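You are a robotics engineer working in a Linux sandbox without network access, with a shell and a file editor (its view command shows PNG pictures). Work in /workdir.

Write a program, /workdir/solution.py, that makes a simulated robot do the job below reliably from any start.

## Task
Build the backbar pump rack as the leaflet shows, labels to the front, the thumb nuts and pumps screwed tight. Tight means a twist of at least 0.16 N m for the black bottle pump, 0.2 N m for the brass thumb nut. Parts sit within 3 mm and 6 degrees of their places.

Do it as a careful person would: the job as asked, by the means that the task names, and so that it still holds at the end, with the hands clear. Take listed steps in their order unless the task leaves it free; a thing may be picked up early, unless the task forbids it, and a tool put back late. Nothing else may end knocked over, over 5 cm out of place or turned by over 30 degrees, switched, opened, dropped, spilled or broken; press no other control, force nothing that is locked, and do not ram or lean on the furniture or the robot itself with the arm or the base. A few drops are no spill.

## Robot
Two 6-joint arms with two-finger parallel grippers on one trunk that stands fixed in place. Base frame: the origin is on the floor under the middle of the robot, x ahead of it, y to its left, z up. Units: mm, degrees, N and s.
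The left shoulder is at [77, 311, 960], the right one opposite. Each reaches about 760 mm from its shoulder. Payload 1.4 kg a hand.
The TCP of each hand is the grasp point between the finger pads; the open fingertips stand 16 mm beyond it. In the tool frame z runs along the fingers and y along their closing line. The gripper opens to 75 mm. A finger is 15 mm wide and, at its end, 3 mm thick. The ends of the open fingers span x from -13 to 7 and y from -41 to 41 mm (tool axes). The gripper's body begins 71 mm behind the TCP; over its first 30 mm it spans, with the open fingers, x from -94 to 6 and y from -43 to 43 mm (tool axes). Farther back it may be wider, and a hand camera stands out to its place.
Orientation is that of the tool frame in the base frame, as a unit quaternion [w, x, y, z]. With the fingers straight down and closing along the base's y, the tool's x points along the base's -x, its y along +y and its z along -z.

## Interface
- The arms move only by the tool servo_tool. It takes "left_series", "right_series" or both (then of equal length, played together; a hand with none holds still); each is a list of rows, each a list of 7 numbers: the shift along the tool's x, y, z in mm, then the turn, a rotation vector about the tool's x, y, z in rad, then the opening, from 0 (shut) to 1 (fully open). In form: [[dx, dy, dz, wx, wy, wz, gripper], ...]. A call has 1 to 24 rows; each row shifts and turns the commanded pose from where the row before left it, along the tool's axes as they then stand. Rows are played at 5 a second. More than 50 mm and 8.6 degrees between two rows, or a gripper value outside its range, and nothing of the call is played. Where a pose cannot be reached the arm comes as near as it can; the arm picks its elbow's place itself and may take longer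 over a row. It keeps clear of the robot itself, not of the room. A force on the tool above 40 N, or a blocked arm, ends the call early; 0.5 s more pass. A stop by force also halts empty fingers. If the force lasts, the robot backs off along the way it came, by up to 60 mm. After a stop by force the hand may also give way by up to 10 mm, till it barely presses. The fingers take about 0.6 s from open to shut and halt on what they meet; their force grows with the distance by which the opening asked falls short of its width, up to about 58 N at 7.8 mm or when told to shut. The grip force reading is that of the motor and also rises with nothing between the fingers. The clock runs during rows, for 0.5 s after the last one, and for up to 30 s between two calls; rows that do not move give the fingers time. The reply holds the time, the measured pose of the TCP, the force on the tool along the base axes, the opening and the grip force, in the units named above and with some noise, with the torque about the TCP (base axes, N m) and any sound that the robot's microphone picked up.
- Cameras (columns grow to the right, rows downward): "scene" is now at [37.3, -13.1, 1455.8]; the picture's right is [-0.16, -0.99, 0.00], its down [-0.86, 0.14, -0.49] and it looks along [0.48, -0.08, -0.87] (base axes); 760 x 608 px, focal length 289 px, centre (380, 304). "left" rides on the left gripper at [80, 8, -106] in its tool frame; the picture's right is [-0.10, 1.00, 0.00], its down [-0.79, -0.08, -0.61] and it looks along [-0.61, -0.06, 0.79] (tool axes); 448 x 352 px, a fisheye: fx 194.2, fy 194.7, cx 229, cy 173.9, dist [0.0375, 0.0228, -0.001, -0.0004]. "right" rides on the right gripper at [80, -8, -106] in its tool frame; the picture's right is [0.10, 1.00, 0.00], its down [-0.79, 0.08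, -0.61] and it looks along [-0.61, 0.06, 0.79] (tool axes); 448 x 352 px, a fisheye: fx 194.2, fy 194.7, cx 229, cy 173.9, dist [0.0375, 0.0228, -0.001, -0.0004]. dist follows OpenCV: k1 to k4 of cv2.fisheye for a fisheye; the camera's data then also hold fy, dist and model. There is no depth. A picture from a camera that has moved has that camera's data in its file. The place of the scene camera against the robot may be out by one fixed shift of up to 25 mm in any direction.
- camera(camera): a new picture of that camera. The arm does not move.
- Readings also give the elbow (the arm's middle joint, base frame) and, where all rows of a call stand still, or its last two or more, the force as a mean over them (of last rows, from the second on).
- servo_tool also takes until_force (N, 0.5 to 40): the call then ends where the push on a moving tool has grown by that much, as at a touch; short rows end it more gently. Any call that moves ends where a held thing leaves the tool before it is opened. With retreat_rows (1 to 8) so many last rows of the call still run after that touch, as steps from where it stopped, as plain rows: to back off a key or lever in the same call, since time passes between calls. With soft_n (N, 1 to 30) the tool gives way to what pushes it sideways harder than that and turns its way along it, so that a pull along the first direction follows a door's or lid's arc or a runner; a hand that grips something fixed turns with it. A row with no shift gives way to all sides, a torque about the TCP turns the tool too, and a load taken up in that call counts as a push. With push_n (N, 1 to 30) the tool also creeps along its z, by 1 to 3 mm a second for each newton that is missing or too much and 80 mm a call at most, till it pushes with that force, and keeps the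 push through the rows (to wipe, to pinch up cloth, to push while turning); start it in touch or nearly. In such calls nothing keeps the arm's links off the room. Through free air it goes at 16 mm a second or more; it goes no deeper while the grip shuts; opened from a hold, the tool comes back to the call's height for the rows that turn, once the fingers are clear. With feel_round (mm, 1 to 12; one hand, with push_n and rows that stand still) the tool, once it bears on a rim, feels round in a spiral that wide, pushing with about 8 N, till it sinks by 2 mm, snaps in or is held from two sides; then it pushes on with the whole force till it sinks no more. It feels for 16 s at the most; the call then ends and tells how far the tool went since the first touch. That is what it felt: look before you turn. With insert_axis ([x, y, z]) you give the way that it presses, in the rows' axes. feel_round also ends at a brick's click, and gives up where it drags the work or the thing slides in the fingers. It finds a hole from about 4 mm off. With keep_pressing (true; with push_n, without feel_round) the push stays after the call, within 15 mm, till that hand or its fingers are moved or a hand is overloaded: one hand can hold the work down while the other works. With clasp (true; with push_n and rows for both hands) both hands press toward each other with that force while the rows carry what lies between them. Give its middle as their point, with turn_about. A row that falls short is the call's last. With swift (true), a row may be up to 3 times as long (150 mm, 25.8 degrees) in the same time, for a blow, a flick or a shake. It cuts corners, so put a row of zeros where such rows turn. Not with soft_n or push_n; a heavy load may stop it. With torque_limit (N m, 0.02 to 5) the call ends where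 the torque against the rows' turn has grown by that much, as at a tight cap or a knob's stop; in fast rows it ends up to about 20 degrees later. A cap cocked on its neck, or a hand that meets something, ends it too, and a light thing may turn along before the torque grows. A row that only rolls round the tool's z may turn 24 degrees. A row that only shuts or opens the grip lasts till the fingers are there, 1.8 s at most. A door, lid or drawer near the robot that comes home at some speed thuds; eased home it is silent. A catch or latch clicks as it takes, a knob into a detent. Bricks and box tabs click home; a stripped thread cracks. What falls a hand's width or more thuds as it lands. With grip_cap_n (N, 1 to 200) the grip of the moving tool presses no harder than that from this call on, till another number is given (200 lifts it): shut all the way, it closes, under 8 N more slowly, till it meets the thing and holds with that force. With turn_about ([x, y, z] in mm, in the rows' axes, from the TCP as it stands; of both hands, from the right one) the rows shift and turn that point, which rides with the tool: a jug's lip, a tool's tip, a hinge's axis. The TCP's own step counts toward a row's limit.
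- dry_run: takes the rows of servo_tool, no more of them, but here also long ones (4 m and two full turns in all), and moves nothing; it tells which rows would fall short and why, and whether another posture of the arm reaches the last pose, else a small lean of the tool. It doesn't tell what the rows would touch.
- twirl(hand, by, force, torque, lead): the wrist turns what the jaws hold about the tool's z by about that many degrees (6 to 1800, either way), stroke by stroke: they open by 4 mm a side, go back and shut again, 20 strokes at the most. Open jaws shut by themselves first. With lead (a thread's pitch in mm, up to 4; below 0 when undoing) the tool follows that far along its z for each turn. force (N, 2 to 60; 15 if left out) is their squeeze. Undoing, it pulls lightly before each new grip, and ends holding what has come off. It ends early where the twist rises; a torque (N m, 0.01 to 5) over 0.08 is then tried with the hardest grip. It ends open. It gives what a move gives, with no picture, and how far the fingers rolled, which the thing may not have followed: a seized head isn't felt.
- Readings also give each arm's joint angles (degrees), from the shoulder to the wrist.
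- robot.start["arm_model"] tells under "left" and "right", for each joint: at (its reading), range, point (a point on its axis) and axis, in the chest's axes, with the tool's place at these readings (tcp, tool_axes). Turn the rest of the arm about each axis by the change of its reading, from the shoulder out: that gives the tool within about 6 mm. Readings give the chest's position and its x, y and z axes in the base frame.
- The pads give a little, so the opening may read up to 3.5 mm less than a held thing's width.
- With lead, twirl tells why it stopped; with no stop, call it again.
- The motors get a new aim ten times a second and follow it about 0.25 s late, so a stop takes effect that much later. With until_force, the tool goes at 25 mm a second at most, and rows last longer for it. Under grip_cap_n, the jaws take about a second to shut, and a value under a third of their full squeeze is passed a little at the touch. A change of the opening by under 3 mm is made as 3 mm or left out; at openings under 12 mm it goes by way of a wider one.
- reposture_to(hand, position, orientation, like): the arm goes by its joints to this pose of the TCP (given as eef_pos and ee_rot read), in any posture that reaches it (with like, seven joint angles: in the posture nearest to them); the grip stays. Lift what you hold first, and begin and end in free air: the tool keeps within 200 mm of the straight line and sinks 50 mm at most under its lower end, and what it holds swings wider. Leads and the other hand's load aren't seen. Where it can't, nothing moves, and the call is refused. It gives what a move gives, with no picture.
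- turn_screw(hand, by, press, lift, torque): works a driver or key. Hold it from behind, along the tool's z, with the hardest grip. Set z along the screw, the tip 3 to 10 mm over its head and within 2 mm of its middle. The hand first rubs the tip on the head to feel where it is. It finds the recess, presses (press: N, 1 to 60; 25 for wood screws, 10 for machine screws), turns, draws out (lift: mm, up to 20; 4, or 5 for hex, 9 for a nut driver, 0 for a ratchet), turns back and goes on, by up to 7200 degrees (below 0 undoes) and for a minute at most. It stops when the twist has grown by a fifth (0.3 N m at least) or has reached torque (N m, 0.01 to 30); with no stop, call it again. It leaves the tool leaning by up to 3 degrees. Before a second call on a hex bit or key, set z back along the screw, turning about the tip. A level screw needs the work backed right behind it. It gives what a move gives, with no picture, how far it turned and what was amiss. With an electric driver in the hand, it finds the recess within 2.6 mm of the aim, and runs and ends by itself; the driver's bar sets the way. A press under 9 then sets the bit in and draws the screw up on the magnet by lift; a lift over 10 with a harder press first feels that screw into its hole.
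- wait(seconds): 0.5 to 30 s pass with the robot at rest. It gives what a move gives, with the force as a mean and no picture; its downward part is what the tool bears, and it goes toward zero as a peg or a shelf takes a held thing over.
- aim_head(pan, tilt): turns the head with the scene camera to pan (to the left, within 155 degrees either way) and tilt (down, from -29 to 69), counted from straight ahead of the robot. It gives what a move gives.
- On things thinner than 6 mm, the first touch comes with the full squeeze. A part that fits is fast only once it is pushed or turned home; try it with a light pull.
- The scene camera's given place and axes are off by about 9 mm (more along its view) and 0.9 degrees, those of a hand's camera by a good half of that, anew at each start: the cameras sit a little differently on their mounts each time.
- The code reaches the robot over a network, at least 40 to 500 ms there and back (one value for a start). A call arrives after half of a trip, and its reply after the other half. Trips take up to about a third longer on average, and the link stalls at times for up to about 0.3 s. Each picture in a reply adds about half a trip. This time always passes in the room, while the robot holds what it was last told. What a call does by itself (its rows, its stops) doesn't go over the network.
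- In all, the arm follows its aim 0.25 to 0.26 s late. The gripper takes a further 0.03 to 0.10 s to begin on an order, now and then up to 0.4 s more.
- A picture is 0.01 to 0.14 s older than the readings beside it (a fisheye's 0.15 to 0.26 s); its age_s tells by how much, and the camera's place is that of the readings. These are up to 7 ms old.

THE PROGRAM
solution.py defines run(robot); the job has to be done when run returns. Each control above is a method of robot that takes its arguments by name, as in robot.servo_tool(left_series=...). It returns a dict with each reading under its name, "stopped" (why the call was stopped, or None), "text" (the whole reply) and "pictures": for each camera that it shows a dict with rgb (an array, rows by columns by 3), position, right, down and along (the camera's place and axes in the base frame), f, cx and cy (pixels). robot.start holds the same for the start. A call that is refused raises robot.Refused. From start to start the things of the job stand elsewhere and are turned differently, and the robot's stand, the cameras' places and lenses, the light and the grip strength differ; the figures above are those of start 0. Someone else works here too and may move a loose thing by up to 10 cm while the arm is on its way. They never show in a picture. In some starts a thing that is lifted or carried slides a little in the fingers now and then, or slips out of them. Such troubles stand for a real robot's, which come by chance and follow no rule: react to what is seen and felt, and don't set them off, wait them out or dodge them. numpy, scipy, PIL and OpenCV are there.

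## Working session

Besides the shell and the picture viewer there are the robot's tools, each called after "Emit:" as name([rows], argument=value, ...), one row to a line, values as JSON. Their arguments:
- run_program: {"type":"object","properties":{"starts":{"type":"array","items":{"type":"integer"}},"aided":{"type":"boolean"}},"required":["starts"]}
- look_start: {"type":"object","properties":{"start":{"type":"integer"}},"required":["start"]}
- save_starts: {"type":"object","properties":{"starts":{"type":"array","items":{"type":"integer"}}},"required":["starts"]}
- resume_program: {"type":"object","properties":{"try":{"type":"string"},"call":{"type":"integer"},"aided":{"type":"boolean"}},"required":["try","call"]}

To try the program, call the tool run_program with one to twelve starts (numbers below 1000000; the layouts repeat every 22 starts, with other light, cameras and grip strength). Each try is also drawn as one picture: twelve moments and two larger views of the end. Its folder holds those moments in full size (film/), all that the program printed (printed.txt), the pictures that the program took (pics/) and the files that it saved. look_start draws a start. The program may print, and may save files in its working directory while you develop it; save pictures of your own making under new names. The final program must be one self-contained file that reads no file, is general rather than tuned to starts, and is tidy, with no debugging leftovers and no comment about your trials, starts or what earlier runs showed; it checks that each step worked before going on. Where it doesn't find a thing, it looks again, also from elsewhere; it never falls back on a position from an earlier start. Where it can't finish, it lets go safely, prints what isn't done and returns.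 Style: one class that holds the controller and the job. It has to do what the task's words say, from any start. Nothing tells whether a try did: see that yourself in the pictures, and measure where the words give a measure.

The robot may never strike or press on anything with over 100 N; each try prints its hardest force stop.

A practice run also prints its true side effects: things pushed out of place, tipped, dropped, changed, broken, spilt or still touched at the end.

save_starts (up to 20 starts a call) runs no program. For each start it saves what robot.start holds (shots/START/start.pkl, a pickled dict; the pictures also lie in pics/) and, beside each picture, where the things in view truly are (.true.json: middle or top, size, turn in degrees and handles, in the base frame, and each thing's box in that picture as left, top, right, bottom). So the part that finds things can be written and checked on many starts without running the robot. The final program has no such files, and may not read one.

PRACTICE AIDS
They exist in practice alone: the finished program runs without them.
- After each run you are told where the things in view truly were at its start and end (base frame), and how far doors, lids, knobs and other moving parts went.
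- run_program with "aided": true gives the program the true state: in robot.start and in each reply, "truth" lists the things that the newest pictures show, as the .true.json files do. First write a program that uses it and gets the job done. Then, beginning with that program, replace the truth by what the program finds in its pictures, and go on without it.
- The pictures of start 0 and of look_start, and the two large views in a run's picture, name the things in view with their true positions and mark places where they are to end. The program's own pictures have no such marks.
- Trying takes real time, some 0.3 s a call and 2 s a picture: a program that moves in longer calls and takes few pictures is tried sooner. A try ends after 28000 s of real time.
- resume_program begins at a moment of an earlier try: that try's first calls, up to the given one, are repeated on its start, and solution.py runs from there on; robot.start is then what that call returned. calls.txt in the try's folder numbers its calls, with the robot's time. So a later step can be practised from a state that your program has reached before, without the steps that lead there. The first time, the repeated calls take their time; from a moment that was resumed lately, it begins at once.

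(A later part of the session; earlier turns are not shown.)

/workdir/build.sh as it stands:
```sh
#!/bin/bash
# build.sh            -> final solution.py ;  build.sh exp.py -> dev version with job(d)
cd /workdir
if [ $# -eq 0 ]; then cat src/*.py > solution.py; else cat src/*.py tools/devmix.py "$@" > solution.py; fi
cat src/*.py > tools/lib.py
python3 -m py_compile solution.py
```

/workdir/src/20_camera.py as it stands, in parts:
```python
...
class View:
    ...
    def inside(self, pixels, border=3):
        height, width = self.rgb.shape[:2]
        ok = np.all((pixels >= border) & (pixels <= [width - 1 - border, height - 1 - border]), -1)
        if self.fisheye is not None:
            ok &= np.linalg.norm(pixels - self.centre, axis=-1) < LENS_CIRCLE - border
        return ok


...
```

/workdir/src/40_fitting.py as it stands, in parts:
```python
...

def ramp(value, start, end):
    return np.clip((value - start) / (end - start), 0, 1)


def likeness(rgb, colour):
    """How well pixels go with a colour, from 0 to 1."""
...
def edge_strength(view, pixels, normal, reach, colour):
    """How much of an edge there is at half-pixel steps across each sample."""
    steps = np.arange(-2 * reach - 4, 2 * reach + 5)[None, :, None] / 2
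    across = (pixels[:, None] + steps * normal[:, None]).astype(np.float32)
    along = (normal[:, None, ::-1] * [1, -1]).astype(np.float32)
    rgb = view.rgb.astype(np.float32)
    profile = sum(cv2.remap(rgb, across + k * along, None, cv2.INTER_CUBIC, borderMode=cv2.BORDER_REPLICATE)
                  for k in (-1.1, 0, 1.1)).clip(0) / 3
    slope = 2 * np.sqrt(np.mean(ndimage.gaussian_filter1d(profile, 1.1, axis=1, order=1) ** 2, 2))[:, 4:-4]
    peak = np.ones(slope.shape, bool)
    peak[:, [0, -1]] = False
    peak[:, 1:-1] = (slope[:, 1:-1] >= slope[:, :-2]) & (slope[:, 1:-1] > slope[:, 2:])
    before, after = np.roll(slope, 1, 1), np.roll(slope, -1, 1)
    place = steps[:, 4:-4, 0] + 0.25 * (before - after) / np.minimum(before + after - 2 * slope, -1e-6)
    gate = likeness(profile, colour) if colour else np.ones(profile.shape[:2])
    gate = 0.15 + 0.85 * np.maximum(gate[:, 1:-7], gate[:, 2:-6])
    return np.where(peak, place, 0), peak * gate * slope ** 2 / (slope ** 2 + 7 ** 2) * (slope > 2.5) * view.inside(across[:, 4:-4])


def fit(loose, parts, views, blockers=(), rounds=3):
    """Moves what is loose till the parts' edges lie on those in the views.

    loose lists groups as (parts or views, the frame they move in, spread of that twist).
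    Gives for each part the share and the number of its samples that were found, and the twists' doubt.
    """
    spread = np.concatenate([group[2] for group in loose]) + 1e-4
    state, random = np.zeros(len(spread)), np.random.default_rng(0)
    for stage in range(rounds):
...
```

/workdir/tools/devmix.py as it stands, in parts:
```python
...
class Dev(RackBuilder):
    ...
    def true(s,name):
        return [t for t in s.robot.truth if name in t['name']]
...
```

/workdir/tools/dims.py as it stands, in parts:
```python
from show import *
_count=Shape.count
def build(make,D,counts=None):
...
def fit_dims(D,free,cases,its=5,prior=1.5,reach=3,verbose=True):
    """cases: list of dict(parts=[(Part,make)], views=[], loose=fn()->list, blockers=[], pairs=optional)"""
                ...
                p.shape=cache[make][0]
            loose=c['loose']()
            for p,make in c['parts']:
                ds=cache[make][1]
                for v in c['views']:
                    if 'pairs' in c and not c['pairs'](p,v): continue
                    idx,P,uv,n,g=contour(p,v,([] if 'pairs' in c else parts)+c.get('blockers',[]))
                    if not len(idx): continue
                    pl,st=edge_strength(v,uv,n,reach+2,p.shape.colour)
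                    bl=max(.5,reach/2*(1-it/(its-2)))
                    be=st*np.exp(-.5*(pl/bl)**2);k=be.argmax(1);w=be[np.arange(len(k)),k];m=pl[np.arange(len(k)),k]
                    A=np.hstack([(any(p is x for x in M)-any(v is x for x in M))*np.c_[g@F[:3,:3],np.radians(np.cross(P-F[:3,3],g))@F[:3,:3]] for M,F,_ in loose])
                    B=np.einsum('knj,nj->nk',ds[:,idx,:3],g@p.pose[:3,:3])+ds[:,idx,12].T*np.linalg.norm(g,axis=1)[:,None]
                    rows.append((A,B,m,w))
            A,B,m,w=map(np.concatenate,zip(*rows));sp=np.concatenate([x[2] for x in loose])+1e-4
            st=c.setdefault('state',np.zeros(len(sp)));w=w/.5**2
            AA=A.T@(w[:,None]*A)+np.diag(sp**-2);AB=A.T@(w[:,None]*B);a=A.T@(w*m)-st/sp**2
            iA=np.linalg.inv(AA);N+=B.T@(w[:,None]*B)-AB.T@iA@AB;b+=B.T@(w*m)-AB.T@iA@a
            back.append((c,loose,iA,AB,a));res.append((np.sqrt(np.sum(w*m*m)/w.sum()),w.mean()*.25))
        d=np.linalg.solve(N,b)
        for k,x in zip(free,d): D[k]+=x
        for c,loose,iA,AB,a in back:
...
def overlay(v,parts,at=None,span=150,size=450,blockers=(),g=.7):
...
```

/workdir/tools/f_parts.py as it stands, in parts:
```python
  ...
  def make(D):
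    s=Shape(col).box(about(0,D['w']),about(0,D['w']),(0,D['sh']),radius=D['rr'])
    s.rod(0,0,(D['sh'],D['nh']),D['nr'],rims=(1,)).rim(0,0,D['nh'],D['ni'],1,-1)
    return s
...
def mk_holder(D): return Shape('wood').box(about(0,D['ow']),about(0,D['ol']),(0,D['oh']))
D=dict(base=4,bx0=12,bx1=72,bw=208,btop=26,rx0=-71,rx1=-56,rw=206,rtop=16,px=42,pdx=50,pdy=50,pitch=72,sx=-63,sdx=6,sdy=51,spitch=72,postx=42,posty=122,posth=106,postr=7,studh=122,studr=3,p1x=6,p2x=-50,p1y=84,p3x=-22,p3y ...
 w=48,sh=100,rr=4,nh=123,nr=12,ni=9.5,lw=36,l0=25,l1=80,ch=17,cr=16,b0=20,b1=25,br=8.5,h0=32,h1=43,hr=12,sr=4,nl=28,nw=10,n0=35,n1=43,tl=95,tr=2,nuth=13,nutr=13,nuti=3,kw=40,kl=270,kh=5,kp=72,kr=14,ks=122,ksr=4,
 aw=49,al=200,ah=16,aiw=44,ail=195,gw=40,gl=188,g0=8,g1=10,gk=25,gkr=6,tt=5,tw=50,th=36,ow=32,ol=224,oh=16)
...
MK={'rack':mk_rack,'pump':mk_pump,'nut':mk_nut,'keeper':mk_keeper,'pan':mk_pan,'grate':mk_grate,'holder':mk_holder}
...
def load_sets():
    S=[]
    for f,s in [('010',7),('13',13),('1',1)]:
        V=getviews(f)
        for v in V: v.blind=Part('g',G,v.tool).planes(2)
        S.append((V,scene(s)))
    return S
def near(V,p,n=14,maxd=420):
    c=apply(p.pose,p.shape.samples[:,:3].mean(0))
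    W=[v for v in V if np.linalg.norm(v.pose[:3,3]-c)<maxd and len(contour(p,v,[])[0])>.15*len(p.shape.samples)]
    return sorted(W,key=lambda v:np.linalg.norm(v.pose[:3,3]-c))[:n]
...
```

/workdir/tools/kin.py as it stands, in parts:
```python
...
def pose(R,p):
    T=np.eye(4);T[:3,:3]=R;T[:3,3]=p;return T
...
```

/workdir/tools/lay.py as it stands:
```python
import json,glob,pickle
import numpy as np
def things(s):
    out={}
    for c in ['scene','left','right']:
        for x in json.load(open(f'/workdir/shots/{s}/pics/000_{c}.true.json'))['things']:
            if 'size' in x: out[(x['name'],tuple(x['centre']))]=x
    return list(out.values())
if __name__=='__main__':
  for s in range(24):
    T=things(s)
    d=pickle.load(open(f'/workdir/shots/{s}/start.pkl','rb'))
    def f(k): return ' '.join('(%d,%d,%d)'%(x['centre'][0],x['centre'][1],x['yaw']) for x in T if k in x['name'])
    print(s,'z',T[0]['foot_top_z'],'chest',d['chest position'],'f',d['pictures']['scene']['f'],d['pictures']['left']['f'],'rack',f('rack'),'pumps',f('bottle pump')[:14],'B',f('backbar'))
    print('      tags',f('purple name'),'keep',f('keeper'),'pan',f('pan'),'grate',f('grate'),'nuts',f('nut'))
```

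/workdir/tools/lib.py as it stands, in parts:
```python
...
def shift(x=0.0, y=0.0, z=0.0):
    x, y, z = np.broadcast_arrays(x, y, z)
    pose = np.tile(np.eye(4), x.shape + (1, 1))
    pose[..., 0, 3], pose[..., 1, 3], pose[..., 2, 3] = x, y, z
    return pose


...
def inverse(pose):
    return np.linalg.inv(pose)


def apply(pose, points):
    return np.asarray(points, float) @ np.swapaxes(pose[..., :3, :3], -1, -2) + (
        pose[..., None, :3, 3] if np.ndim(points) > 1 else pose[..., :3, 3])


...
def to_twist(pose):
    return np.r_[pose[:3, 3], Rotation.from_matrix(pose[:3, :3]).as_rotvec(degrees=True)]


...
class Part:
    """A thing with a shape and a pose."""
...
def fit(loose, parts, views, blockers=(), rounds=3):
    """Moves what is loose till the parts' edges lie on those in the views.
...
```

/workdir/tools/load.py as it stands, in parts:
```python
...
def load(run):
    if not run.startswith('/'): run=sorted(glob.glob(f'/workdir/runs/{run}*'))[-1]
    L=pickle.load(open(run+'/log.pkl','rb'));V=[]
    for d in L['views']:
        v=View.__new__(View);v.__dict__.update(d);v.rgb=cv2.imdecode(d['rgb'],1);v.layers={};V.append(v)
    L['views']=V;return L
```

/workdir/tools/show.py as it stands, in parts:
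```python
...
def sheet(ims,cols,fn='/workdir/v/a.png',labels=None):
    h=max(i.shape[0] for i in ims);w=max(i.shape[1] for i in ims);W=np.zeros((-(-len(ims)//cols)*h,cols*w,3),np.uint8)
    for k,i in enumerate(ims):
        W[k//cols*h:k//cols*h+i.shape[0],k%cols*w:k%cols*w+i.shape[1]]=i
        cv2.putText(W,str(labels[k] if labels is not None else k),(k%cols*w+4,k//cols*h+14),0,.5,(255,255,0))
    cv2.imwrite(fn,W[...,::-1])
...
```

View /workdir/v/a.png

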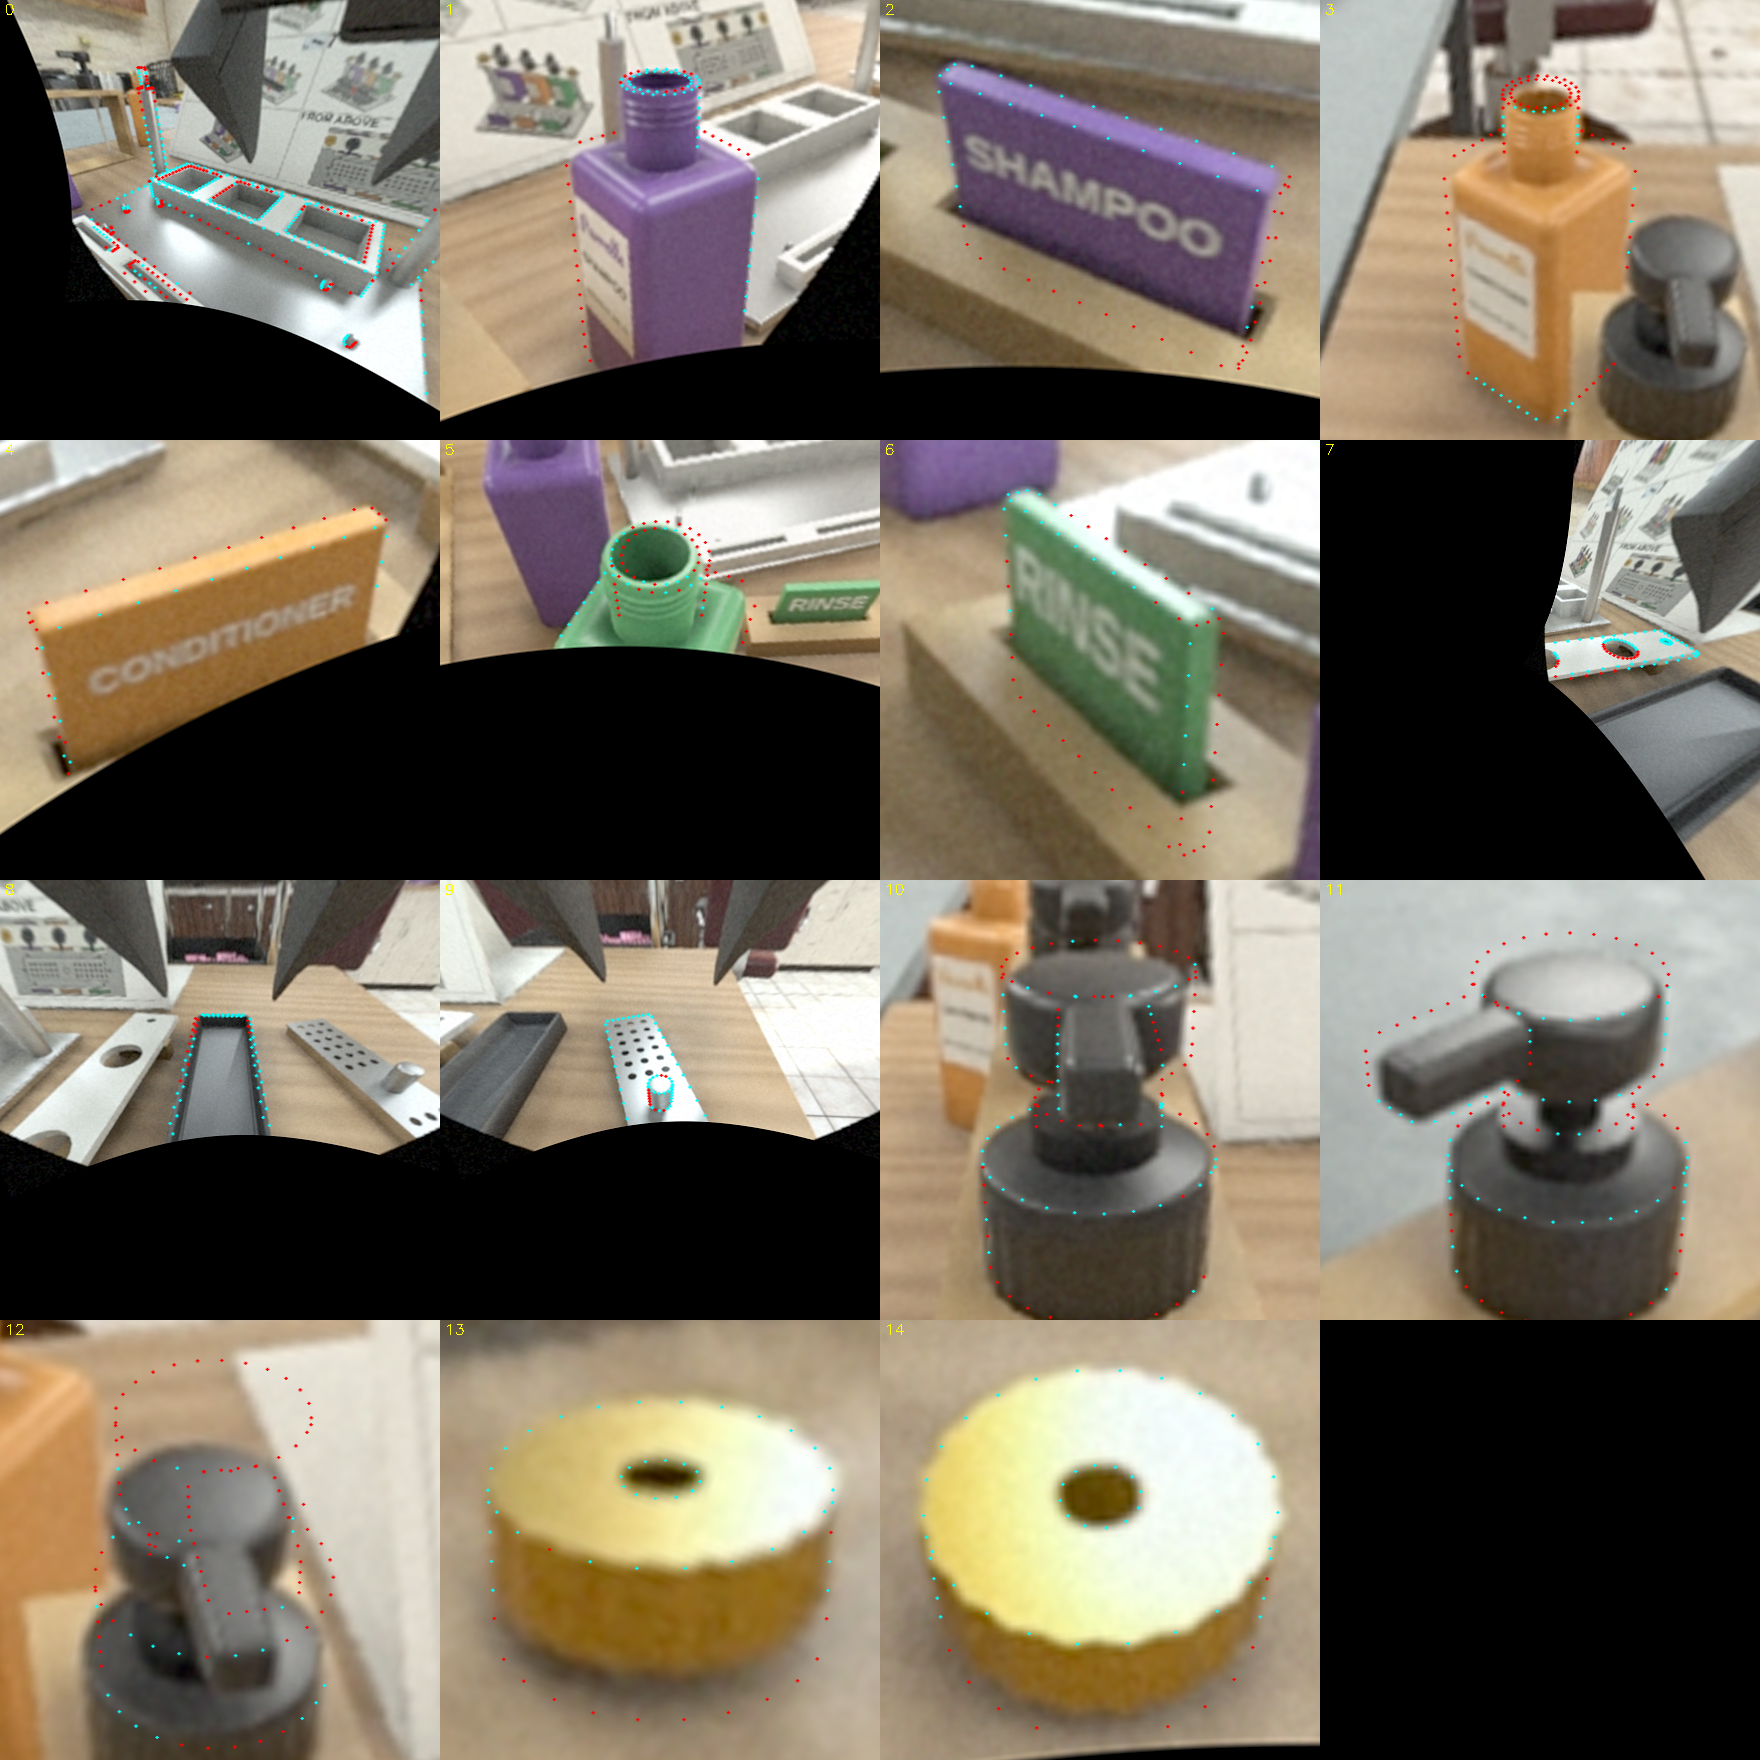

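```bash
cd /workdir && cat > tools/f_dims.py <<'E'
from f_parts import *
import sys
S=load_sets();PP=pickle.load(open('/workdir/v/P.pkl','rb'))
for (V,P),Q in zip(S,PP):
    for p,q in zip(P,Q): p.pose=q[1]
kind=sys.argv[1];free=sys.argv[2].split(',')
for a in sys.argv[3:]:
    k,x=a.split('=');D[k]=float(x)
cases=[]
for V,P in S:
    for p in P: p.shape=MK[p.name](D)
    for p in P:
        if p.name.endswith(kind):
            W=near(V,p,16 if kind=='rack' else 8,330)
            if len(W)<3: continue
            r=fit([([p],p.pose,[3,3,3,.2,.2,2])],[p],W,P);print(p.name,len(W),r[0],p.pose[:3,3])
            if r[0][0]<.25: continue
            cases.append(dict(parts=[(p,MK[p.name])],views=W,blockers=P,loose=lambda p=p,W=W:[([p],p.pose,[3,3,3,.3,.3,2])]+[([v],v.pose,[.3,.3,.3,.04,.04,.04]) for v in W]))
fit_dims(D,free,cases,its=9,prior=3,reach=4,verbose=False)
print([c['parts'][0][0].pose[2,3].round(1) for c in cases])
pickle.dump(D,open('/workdir/v/D.pkl','wb'))
pickle.dump([[(p.name,p.pose) for p in P] for V,P in S],open('/workdir/v/P.pkl','wb'))
cv=[(np.linalg.norm(v.pose[:3,3]-c['parts'][0][0].pose[:3,3]),c,v) for c in cases for v in c['views']];cv.sort(key=lambda x:x[0])
ims=[]
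for _,c,v in cv[:6 if kind=='rack' else 8]:
    p=c['parts'][0][0];ims.append(overlay(v,[p],apply(p.pose,p.shape.samples[:,:3].mean(0)),span=(1 if kind=='rack' else 1.25)*np.ptp(p.shape.samples[:,:3],axis=0).max(),blockers=c['blockers'],size=640 if kind=='rack' else 470))
sheet(ims,3 if kind=='rack' else 4,f'/workdir/v/d_{kind}.png')
E
python3 tools/f_dims.py nut nuth,nutr,nuti nuth=10.5
python3 tools/f_dims.py bottle w,sh,rr,nh,nr,ni sh=95 nh=119
python3 tools/f_dims.py pump ch,cr,b1,br,h0,h1,hr,sr,nl,nw,n0,n1 ch=16 b1=22 h0=30 h1=40 n0=32 n1=39.5 hr=11 nw=8 nl=27
python3 tools/f_dims.py keeper kw,kl,kh,kp,kr,ks,ksr
python3 tools/f_dims.py pan aw,al,ah,aiw,ail ah=12
python3 tools/f_dims.py grate gw,gl,g0,gk,gkr 
python3 tools/f_dims.py tag tt,tw
python3 tools/f_dims.py rack base,bx0,bx1,bw,btop,rx0,rx1,rw,rtop,px,pdx,pdy,pitch,sx,sdx,sdy,spitch,postx,posty,posth,postr,studh,studr,p1x,p2x,p1y,p3x,p3y,pinh,pinr
```

```text
nut 3 [0.52] [ 427.77 -185.49  740.92]
nut 3 [0.56] [ 422.5  -298.24  740.67]
nut 8 [0.88] [ 344.84 -236.22  741.66]
nut 8 [0.88] [ 397.7  -279.07  741.04]
nut 7 [0.73] [ 296.32 -323.21  739.78]
nut 8 [0.74] [ 351.35 -311.73  738.76]
nuth=8.93(0.10)  nutr=12.96(0.02)  nuti=2.68(0.03)
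[np.float64(742.3), np.float64(742.1), np.float64(743.3), np.float64(742.6), np.float64(741.2), np.float64(740.1)]
purple bottle 8 [0.5] [504.61 245.9  735.37]
green bottle 6 [0.46] [402.8  224.1  737.46]
purple bottle 8 [0.52] [589.46 190.78 738.17]
green bottle 8 [0.47] [364.69 263.3  741.08]
purple bottle 8 [0.48] [533.55 150.3  734.35]
orange bottle 3 [0.14] [639.2  287.02 741.99]
green bottle 8 [0.39] [433.64 330.82 735.49]
w=46.24(0.15)  sh=96.76(0.25)  rr=3.89(0.31)  nh=119.97(0.21)  nr=11.45(0.03)  ni=10.39(0.03)
[np.float64(735.3), np.float64(737.0), np.float64(738.5), np.float64(740.8), np.float64(734.3), np.float64(735.4)]
pump 8 [0.4] [476.58 349.67 840.28]
pump 8 [0.47] [550.79 350.06 839.08]
pump 8 [0.47] [625.83 350.5  837.79]
pump 8 [0.54] [444.79 292.31 844.03]
pump 8 [0.53] [519.59 290.8  843.05]
pump 8 [0.54] [594.62 289.59 841.53]
pump 8 [0.45] [373.99 251.77 841.51]
pump 8 [0.45] [449.2  252.84 840.03]
pump 8 [0.47] [524.42 253.81 838.17]
ch=17.29(0.06)  cr=15.83(0.02)  b1=23.61(0.07)  br=8.86(0.03)  h0=32.93(0.08)  h1=41.77(0.07)  hr=11.16(0.02)  sr=4.26(0.06)  nl=27.43(0.05)  nw=7.75(0.05)  n0=35.42(0.08)  n1=41.08(0.08)
[np.float64(839.1), np.float64(837.7), np.float64(836.1), np.float64(842.4), np.float64(841.3), np.float64(840.3), np.float64(839.7), np.float64(838.0), np.float64(836.4)]
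keeper 8 [0.77] [ 522.71 -123.37  749.52]
keeper 8 [0.71] [ 511.14 -192.05  751.51]
keeper 8 [0.64] [ 414.59 -211.71  748.59]
kw=40.40(0.06)  kl=270.06(0.30)  kh=4.35(0.08)  kp=71.60(0.08)  kr=12.75(0.03)  ks=122.57(0.14)  ksr=3.06(0.05)
[np.float64(750.2), np.float64(751.6), np.float64(750.2)]
pan 8 [0.49] [ 566.73 -196.55  738.15]
pan 7 [0.55] [ 546.18 -318.33  737.37]
aw=47.91(0.09)  al=197.07(0.28)  ah=13.80(0.10)  aiw=43.66(0.13)  ail=196.90(0.30)
[np.float64(736.8), np.float64(737.0)]
grate 8 [0.67] [ 583.91 -303.55  734.6 ]
gw=40.35(0.10)  gl=188.46(0.35)  g0=9.95(0.08)  gk=24.59(0.08)  gkr=6.21(0.04)
[np.float64(734.5)]
purple tag 6 [0.42] [424.41  50.61 742.56]
orange tag 5 [0.27] [409.55 -18.43 742.42]
green tag 5 [0.44] [440.35 120.81 742.03]
purple tag 8 [0.68] [382.24  43.19 744.13]
orange tag 8 [0.43] [387.6  -26.84 743.36]
green tag 8 [0.6] [372.31 114.64 743.72]
purple tag 8 [0.52] [343.01  25.83 740.87]
orange tag 8 [0.25] [335.16 -45.54 743.86]
green tag 8 [0.39] [350.43  97.5  740.63]
tt=4.57(0.04)  tw=49.19(0.08)
[np.float64(742.0), np.float64(742.2), np.float64(741.7), np.float64(744.0), np.float64(742.0), np.float64(743.9), np.float64(741.1), np.float64(743.1), np.float64(740.9)]
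rack 14 [0.54] [565.48  67.34 737.6 ]
rack 8 [0.65] [527.18   7.81 740.42]
rack 12 [0.56] [465.39 -30.81 736.95]
base=0.49(0.07)  bx0=12.41(0.05)  bx1=75.83(0.08)  bw=208.05(0.08)  btop=21.48(0.09)  rx0=-72.88(0.05)  rx1=-56.59(0.06)  rw=207.36(0.10)  rtop=11.55(0.08)  px=42.70(0.06)  pdx=48.74(0.06)  pdy=48.65(0.05)  pitch=71.98(0.03)  sx=-65.10(0.05)  sdx=5.67(0.04)  sdy=50.76(0.07)  spitch=71.95(0.05)  postx=42.71(0.06)  posty=122.92(0.03)  posth=100.96(0.10)  postr=6.89(0.02)  studh=114.99(0.10)  studr=2.20(0.03)  p1x=6.42(0.07)  p2x=-50.71(0.07)  p1y=84.95(0.04)  p3x=-22.05(0.06)  p3y=103.82(0.05)  pinh=10.00(3.00)  pinr=2.43(0.02)
[np.float64(741.6), np.float64(744.2), np.float64(741.6)]
```

View /workdir/v/d_rack.png

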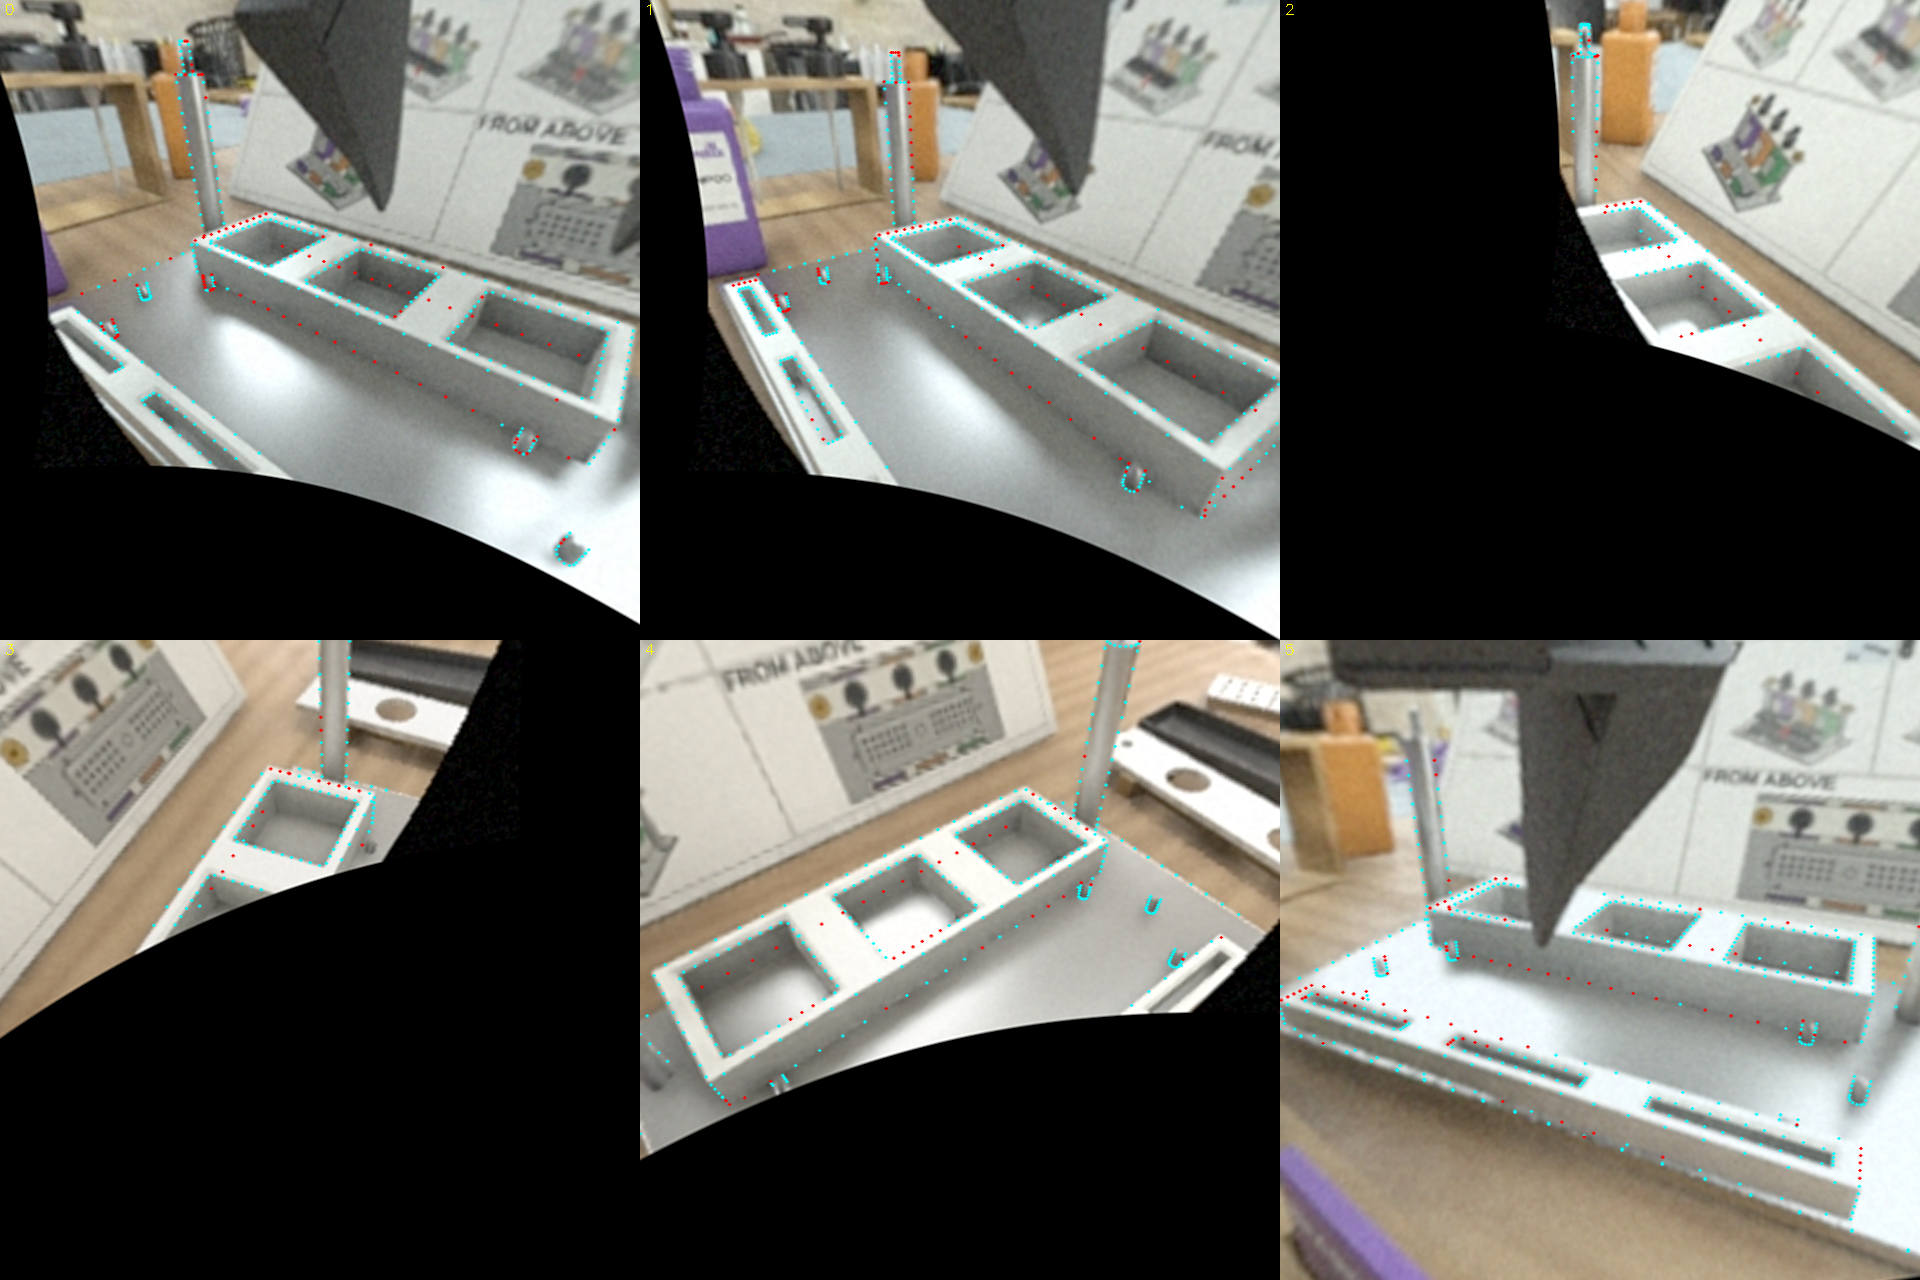

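```bash
cd /workdir && python3 - <<'E'
s=open('src/40_fitting.py').read()
old=s[s.index("    gate = likeness(profile"):s.index("def fit(")]
new='''    light = profile.mean(2) + 1
    place += BLOOM * (light[:, 7:-1] - light[:, 1:-7]) / (light[:, 7:-1] + light[:, 1:-7])
    gate = likeness(profile, colour) if colour else np.ones(light.shape)
    gate = (0.15 + 0.85 * np.maximum(gate[:, 1:-7], gate[:, 2:-6])) * view.inside(across[:, 4:-4])
    return np.where(peak, place, 0), peak * gate * slope ** 2 / (slope ** 2 + 7 ** 2) * (slope > 2.5)


'''
s=s.replace(old,new).replace("def ramp(","BLOOM = 0.0  # pixels by which a bright face eats into a black one\n\n\ndef ramp(")
open('src/40_fitting.py','w').write(s)
s=open('tools/dims.py').read()
s=s.replace("from show import *","from show import *\nimport lib")
s=s.replace("                    pl,st=edge_strength(v,uv,n,reach+2,p.shape.colour)\n","                    lib.BLOOM=D.get('bloom',0)+1;pl1,_=edge_strength(v,uv,n,reach+2,p.shape.colour);lib.BLOOM=D.get('bloom',0)\n                    pl,st=edge_strength(v,uv,n,reach+2,p.shape.colour)\n")
s=s.replace("                    rows.append((A,B,m,w))","                    if 'bloom' in free: B[:,free.index('bloom')]=-(pl1-pl)[np.arange(len(k)),k]\n                    rows.append((A,B,m,w))")
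open('tools/dims.py','w').write(s)
E
./build.sh
cat > tools/f_all.py <<'E'
from f_parts import *
import sys
S=load_sets();PP=pickle.load(open('/workdir/v/P.pkl','rb'))
D.update(bloom=0,keepz=14,pumpz=102,tagz=5,base=6,btop=27,rtop=17,posth=106.5,studh=120.5,pinh=14,ni=9.5,ail=194,al=198,g0=9,g1=10.5,gk=25,nuth=9.5,zero=0)
def lifted(make,k):
    def f(D):
        s=make(D);s.samples[:,2]+=D[k];s.solids[...,3]+=s.solids[...,2]*D[k];return s
    return f
for k,z in (('keeper','keepz'),('pump','pumpz'),('purple tag','tagz'),('orange tag','tagz'),('green tag','tagz')): MK[k]=lifted(MK[k],z)
cases=[]
for (V,P),Q,s in zip(S,PP,(7,13,1)):
    T0=[p.pose for p in P]
    for p,q in zip(P,Q): p.pose=q[1];p.shape=MK[p.name](D)
    # gauge from the flat parts
    I=[i for i,p in enumerate(P) if p.name in('keeper','pump','purple tag','green tag','purple bottle','green bottle')]
    a=np.array([T0[i][:3,3] for i in I]);b=np.array([P[i].pose[:3,3]+[0,0,2*(P[i].name=='pump')] for i in I])
    R=Rotation.align_vectors(b-b.mean(0),a-a.mean(0))[0].as_matrix();Gg=shift(*(b.mean(0)-R@a.mean(0)));Gg[:3,:3]=R
    print(s,to_twist(Gg),np.abs(apply(Gg,a)-b).max(0))
    for p,t in zip(P,T0):
        t=t.copy();t[2,3]=740;p.pose=Gg@t;p.true=t
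        if p.name=='pump': p.pose=p.pose@shift(0)
    if not any(p.name=='holder' for p in P):
        t=[p for p in P if p.name=='purple tag'][0];P.append(Part('holder',mk_holder(D),t.pose));P[-1].true=t.true
    use={}
    for p in P:
        W=near(V,p,16 if p.name=='rack' else 7,360)
        if len(W)<3: continue
        r=fit([([p],p.pose,[2,2,.1,.01,.01,1])],[p],W,P)
        if r[0][0]>.25: use[p]=W
        else: print('skip',p.name,r[0])
    W=list({id(v):v for w in use.values() for v in w}.values());U=list(use)
    c=dict(parts=[(p,MK[p.name]) for p in U],views=W,blockers=P,pairs=lambda p,v,use=use:any(v is x for x in use[p]),
      loose=lambda U=U,W=W,P=P:[(P,P[0].pose,[3,3,3,1,1,1])]+[([p],p.pose,[2,2,.1,.03,.03,1.5]) for p in U]+[([v],v.pose,[.5,.5,.5,.08,.08,.08]) for v in W])
    cases.append(c)
free=[k for k in D if k not in 'zero lw l0 l1 b0 tl tr pinh th'.split()]
fit_dims(D,free,cases,its=10,prior=2,reach=4)
for c in cases:
    U=[p for p,_ in c['parts'] if p.name not in('holder','rack')]
    a=np.array([p.true[:3,3] for p in U]);b=np.array([p.pose[:3,3] for p in U])
    R=Rotation.align_vectors(b-b.mean(0),a-a.mean(0))[0].as_matrix();Gg=shift(*(b.mean(0)-R@a.mean(0)));Gg[:3,:3]=R
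    print('gauge',to_twist(Gg),'scale',np.std(b[:,0])/np.std(a[:,0]),np.std(b[:,1])/np.std(a[:,1]))
    for p,_ in c['parts']: print('  ',p.name,to_twist(inverse(Gg@p.true)@p.pose))
pickle.dump((D,[(c['views'],[(p.name,p.pose) for p in c['blockers']]) for c in cases]),open('/workdir/v/all.pkl','wb'))
for kind in ['bottle','pump','nut','pan','grate','keeper','tag','rack']:
    cv=[(np.linalg.norm(v.pose[:3,3]-apply(p.pose,p.shape.samples[:,:3].mean(0))),c,p,v) for c in cases for p,_ in c['parts'] if p.name.endswith(kind) for v in c['views'] if c['pairs'](p,v)];cv.sort(key=lambda x:x[0])
    sheet([overlay(v,[p],apply(p.pose,p.shape.samples[:,:3].mean(0)),span=(1 if kind=='rack' else 1.25)*np.ptp(p.shape.samples[:,:3],axis=0).max(),blockers=c['blockers'],size=450) for _,c,p,v in cv[:8]],4,f'/workdir/v/d_{kind}.png')
E
time python3 tools/f_all.py
```

```text
7 [-12.44   1.91  -0.84   0.16   0.32   0.23] [0.61 0.84 1.72]
skip nut [0.21]
13 [ 0.77  8.58  0.5   0.43  0.23 -1.07] [0.6  1.06 1.46]
1 [-17.3    0.34   1.18   0.16   0.66   0.77] [0.79 1.   2.25]
0 rms,found [0.77 0.74] step 2.26
1 rms,found [0.62 0.76] step 1.43
2 rms,found [0.55 0.75] step 0.83
3 rms,found [0.49 0.73] step 0.5
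4 rms,found [0.44 0.7 ] step 0.35
5 rms,found [0.38 0.66] step 0.33
6 rms,found [0.3  0.59] step 0.54
7 rms,found [0.3  0.59] step 0.36
8 rms,found [0.29 0.59] step 0.22
9 rms,found [0.29 0.59] step 0.23
base=1.97(0.08)  bx0=12.07(0.05)  bx1=74.95(0.07)  bw=208.26(0.06)  btop=23.32(0.09)  rx0=-73.83(0.04)  rx1=-57.68(0.05)  rw=207.75(0.08)  rtop=13.90(0.09)  px=42.27(0.05)  pdx=49.60(0.05)  pdy=49.46(0.05)  pitch=72.16(0.03)  sx=-66.01(0.04)  sdx=6.40(0.04)  sdy=51.34(0.06)  spitch=72.10(0.04)  postx=42.27(0.05)  posty=123.22(0.03)  posth=103.15(0.10)  postr=6.97(0.02)  studh=117.07(0.10)  studr=2.15(0.03)  p1x=5.80(0.06)  p2x=-51.38(0.06)  p1y=85.16(0.04)  p3x=-22.71(0.06)  p3y=104.15(0.04)  pinr=2.59(0.02)  w=45.93(0.11)  sh=93.38(0.16)  rr=2.63(0.23)  nh=119.09(0.11)  nr=11.26(0.02)  ni=9.64(0.03)  ch=17.76(0.06)  cr=15.99(0.02)  b1=24.18(0.06)  br=8.98(0.03)  h0=33.42(0.08)  h1=42.07(0.06)  hr=11.31(0.02)  sr=4.66(0.05)  nl=27.71(0.05)  nw=7.60(0.05)  n0=35.32(0.07)  n1=41.62(0.08)  nuth=9.35(0.14)  nutr=12.87(0.03)  nuti=3.07(0.04)  kw=39.95(0.06)  kl=270.27(0.19)  kh=4.19(0.08)  kp=71.85(0.05)  kr=13.20(0.03)  ks=122.97(0.10)  ksr=3.41(0.05)  aw=47.92(0.07)  al=197.81(0.18)  ah=13.01(0.10)  aiw=45.85(0.12)  ail=197.60(0.19)  gw=39.84(0.07)  gl=187.47(0.22)  g0=7.49(0.17)  g1=7.47(0.17)  gk=22.21(0.17)  gkr=6.23(0.03)  tt=4.44(0.04)  tw=49.52(0.07)  ow=31.95(0.07)  ol=223.66(0.19)  oh=11.64(0.14)  bloom=0.58(0.02)  keepz=11.08(0.15)  pumpz=99.11(0.15)  tagz=0.29(0.12)
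gauge [-23.36  -0.67   9.37   0.02   1.1    0.34] scale 0.9938283543107987 1.0011462391333434
   rack [ 1.67 -0.17  0.7  -0.12  0.07 -0.06]
   purple bottle [ 0.07 -0.74  0.06 -0.02 -0.   -1.12]
   purple tag [ 0.25  0.16  0.11  0.   -0.02  0.11]
   orange bottle [-0.52 -0.88  0.15 -0.   -0.02  0.65]
   orange tag [ 0.12  0.39  0.08  0.   -0.02 -0.25]
   green bottle [-0.87  0.8  -0.15  0.01 -0.04  1.11]
   green tag [ 0.44  0.52  0.12 -0.   -0.02  0.21]
   keeper [-0.87 -0.31  0.09 -0.02  0.02  0.26]
   pan [-0.38  0.11 -0.16 -0.04  0.   -0.28]
   grate [ 0.83 -0.2  -0.03  0.01  0.01 -0.14]
   pump [ 0.07  0.14 -0.04 -0.01 -0.02 -0.08]
   pump [-0.07  0.04 -0.12 -0.01 -0.03 -0.05]
   pump [-0.27 -0.03 -0.09 -0.01 -0.02 -0.31]
   nut [-0.25 -1.43 -0.02 -0.   -0.02 -0.09]
   holder [ 0.21  0.23  0.09 -0.01 -0.02  0.01]
gauge [-7.34  4.06  8.8   0.13  0.81 -1.  ] scale 0.9957543738069374 1.0005925197161476
   rack [ 1.76 -0.4   0.25 -0.02  0.02 -0.02]
   purple bottle [-0.95 -0.44  0.1  -0.02  0.01  0.08]
   purple tag [ 0.11 -0.3   0.03  0.01 -0.01  0.16]
   orange tag [ 0.53 -0.41  0.04  0.01 -0.01  0.23]
   green bottle [ 0.39 -0.56  0.   -0.02 -0.02  0.48]
   green tag [ 0.5  -0.16 -0.02  0.01 -0.01  0.19]
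   keeper [-1.06 -0.05 -0.06 -0.02 -0.01  0.04]
   pan [ 0.01 -0.93  0.    0.01  0.01  0.2 ]
   grate [-0.56 -0.46 -0.03  0.03  0.01  0.12]
   pump [-0.14  0.02 -0.05  0.01 -0.01 -0.02]
   pump [-0.16  0.08 -0.06  0.   -0.    0.48]
   pump [-0.38  0.15  0.01  0.01 -0.   -0.02]
   nut [ 0.21 -0.54  0.   -0.01 -0.01 -0.12]
   nut [ 0.23 -0.57  0.04  0.01 -0.01 -0.12]
   holder [-0.11 -0.29 -0.01  0.01 -0.    0.26]
gauge [-25.03  -2.15   8.41   0.04   1.2    0.84] scale 0.9871867465804687 1.002439025888893
   rack [ 1.28 -0.27  0.41 -0.    0.02 -0.03]
   purple bottle [ 0.06  0.37 -0.06 -0.   -0.    0.32]
   purple tag [-0.03  0.18 -0.02  0.   -0.01  0.26]
   orange bottle [-1.45 -0.22  0.08 -0.   -0.01 -1.79]
   orange tag [ 0.5  -0.46 -0.    0.   -0.01  0.23]
   green bottle [-0.61  0.64  0.05  0.01 -0.02 -0.12]
   green tag [ 0.53 -0.32 -0.04 -0.   -0.02  0.32]
   keeper [-0.91 -0.45 -0.01 -0.03  0.   -0.32]
   pan [-0.75  0.2  -0.04 -0.03 -0.    0.2 ]
   grate [ 0.2   0.39  0.   -0.02 -0.01  0.06]
   pump [ 0.29  0.6   0.01 -0.   -0.01  0.22]
   pump [ 0.18  0.44 -0.04 -0.   -0.01  0.08]
   pump [ 0.43  0.29 -0.01 -0.   -0.01 -0.59]
   nut [-0.17  0.06  0.02  0.   -0.01 -0.08]
   nut [-0.07 -0.23  0.06 -0.   -0.01 -0.08]
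   holder [-0.18  0.16 -0.06  0.   -0.01  0.3 ]
real	1m29.189s
user	1m42.333s
sys	0m1.697s
```

```bash
cd /workdir && python3 - <<'E'
import cv2,numpy as np
ims=[cv2.imread(f'v/d_{k}.png')[:450] for k in ('bottle','pan','pump','grate')]
cv2.imwrite('v/a.png',np.vstack(ims))
E
```

```text
(no output)
```

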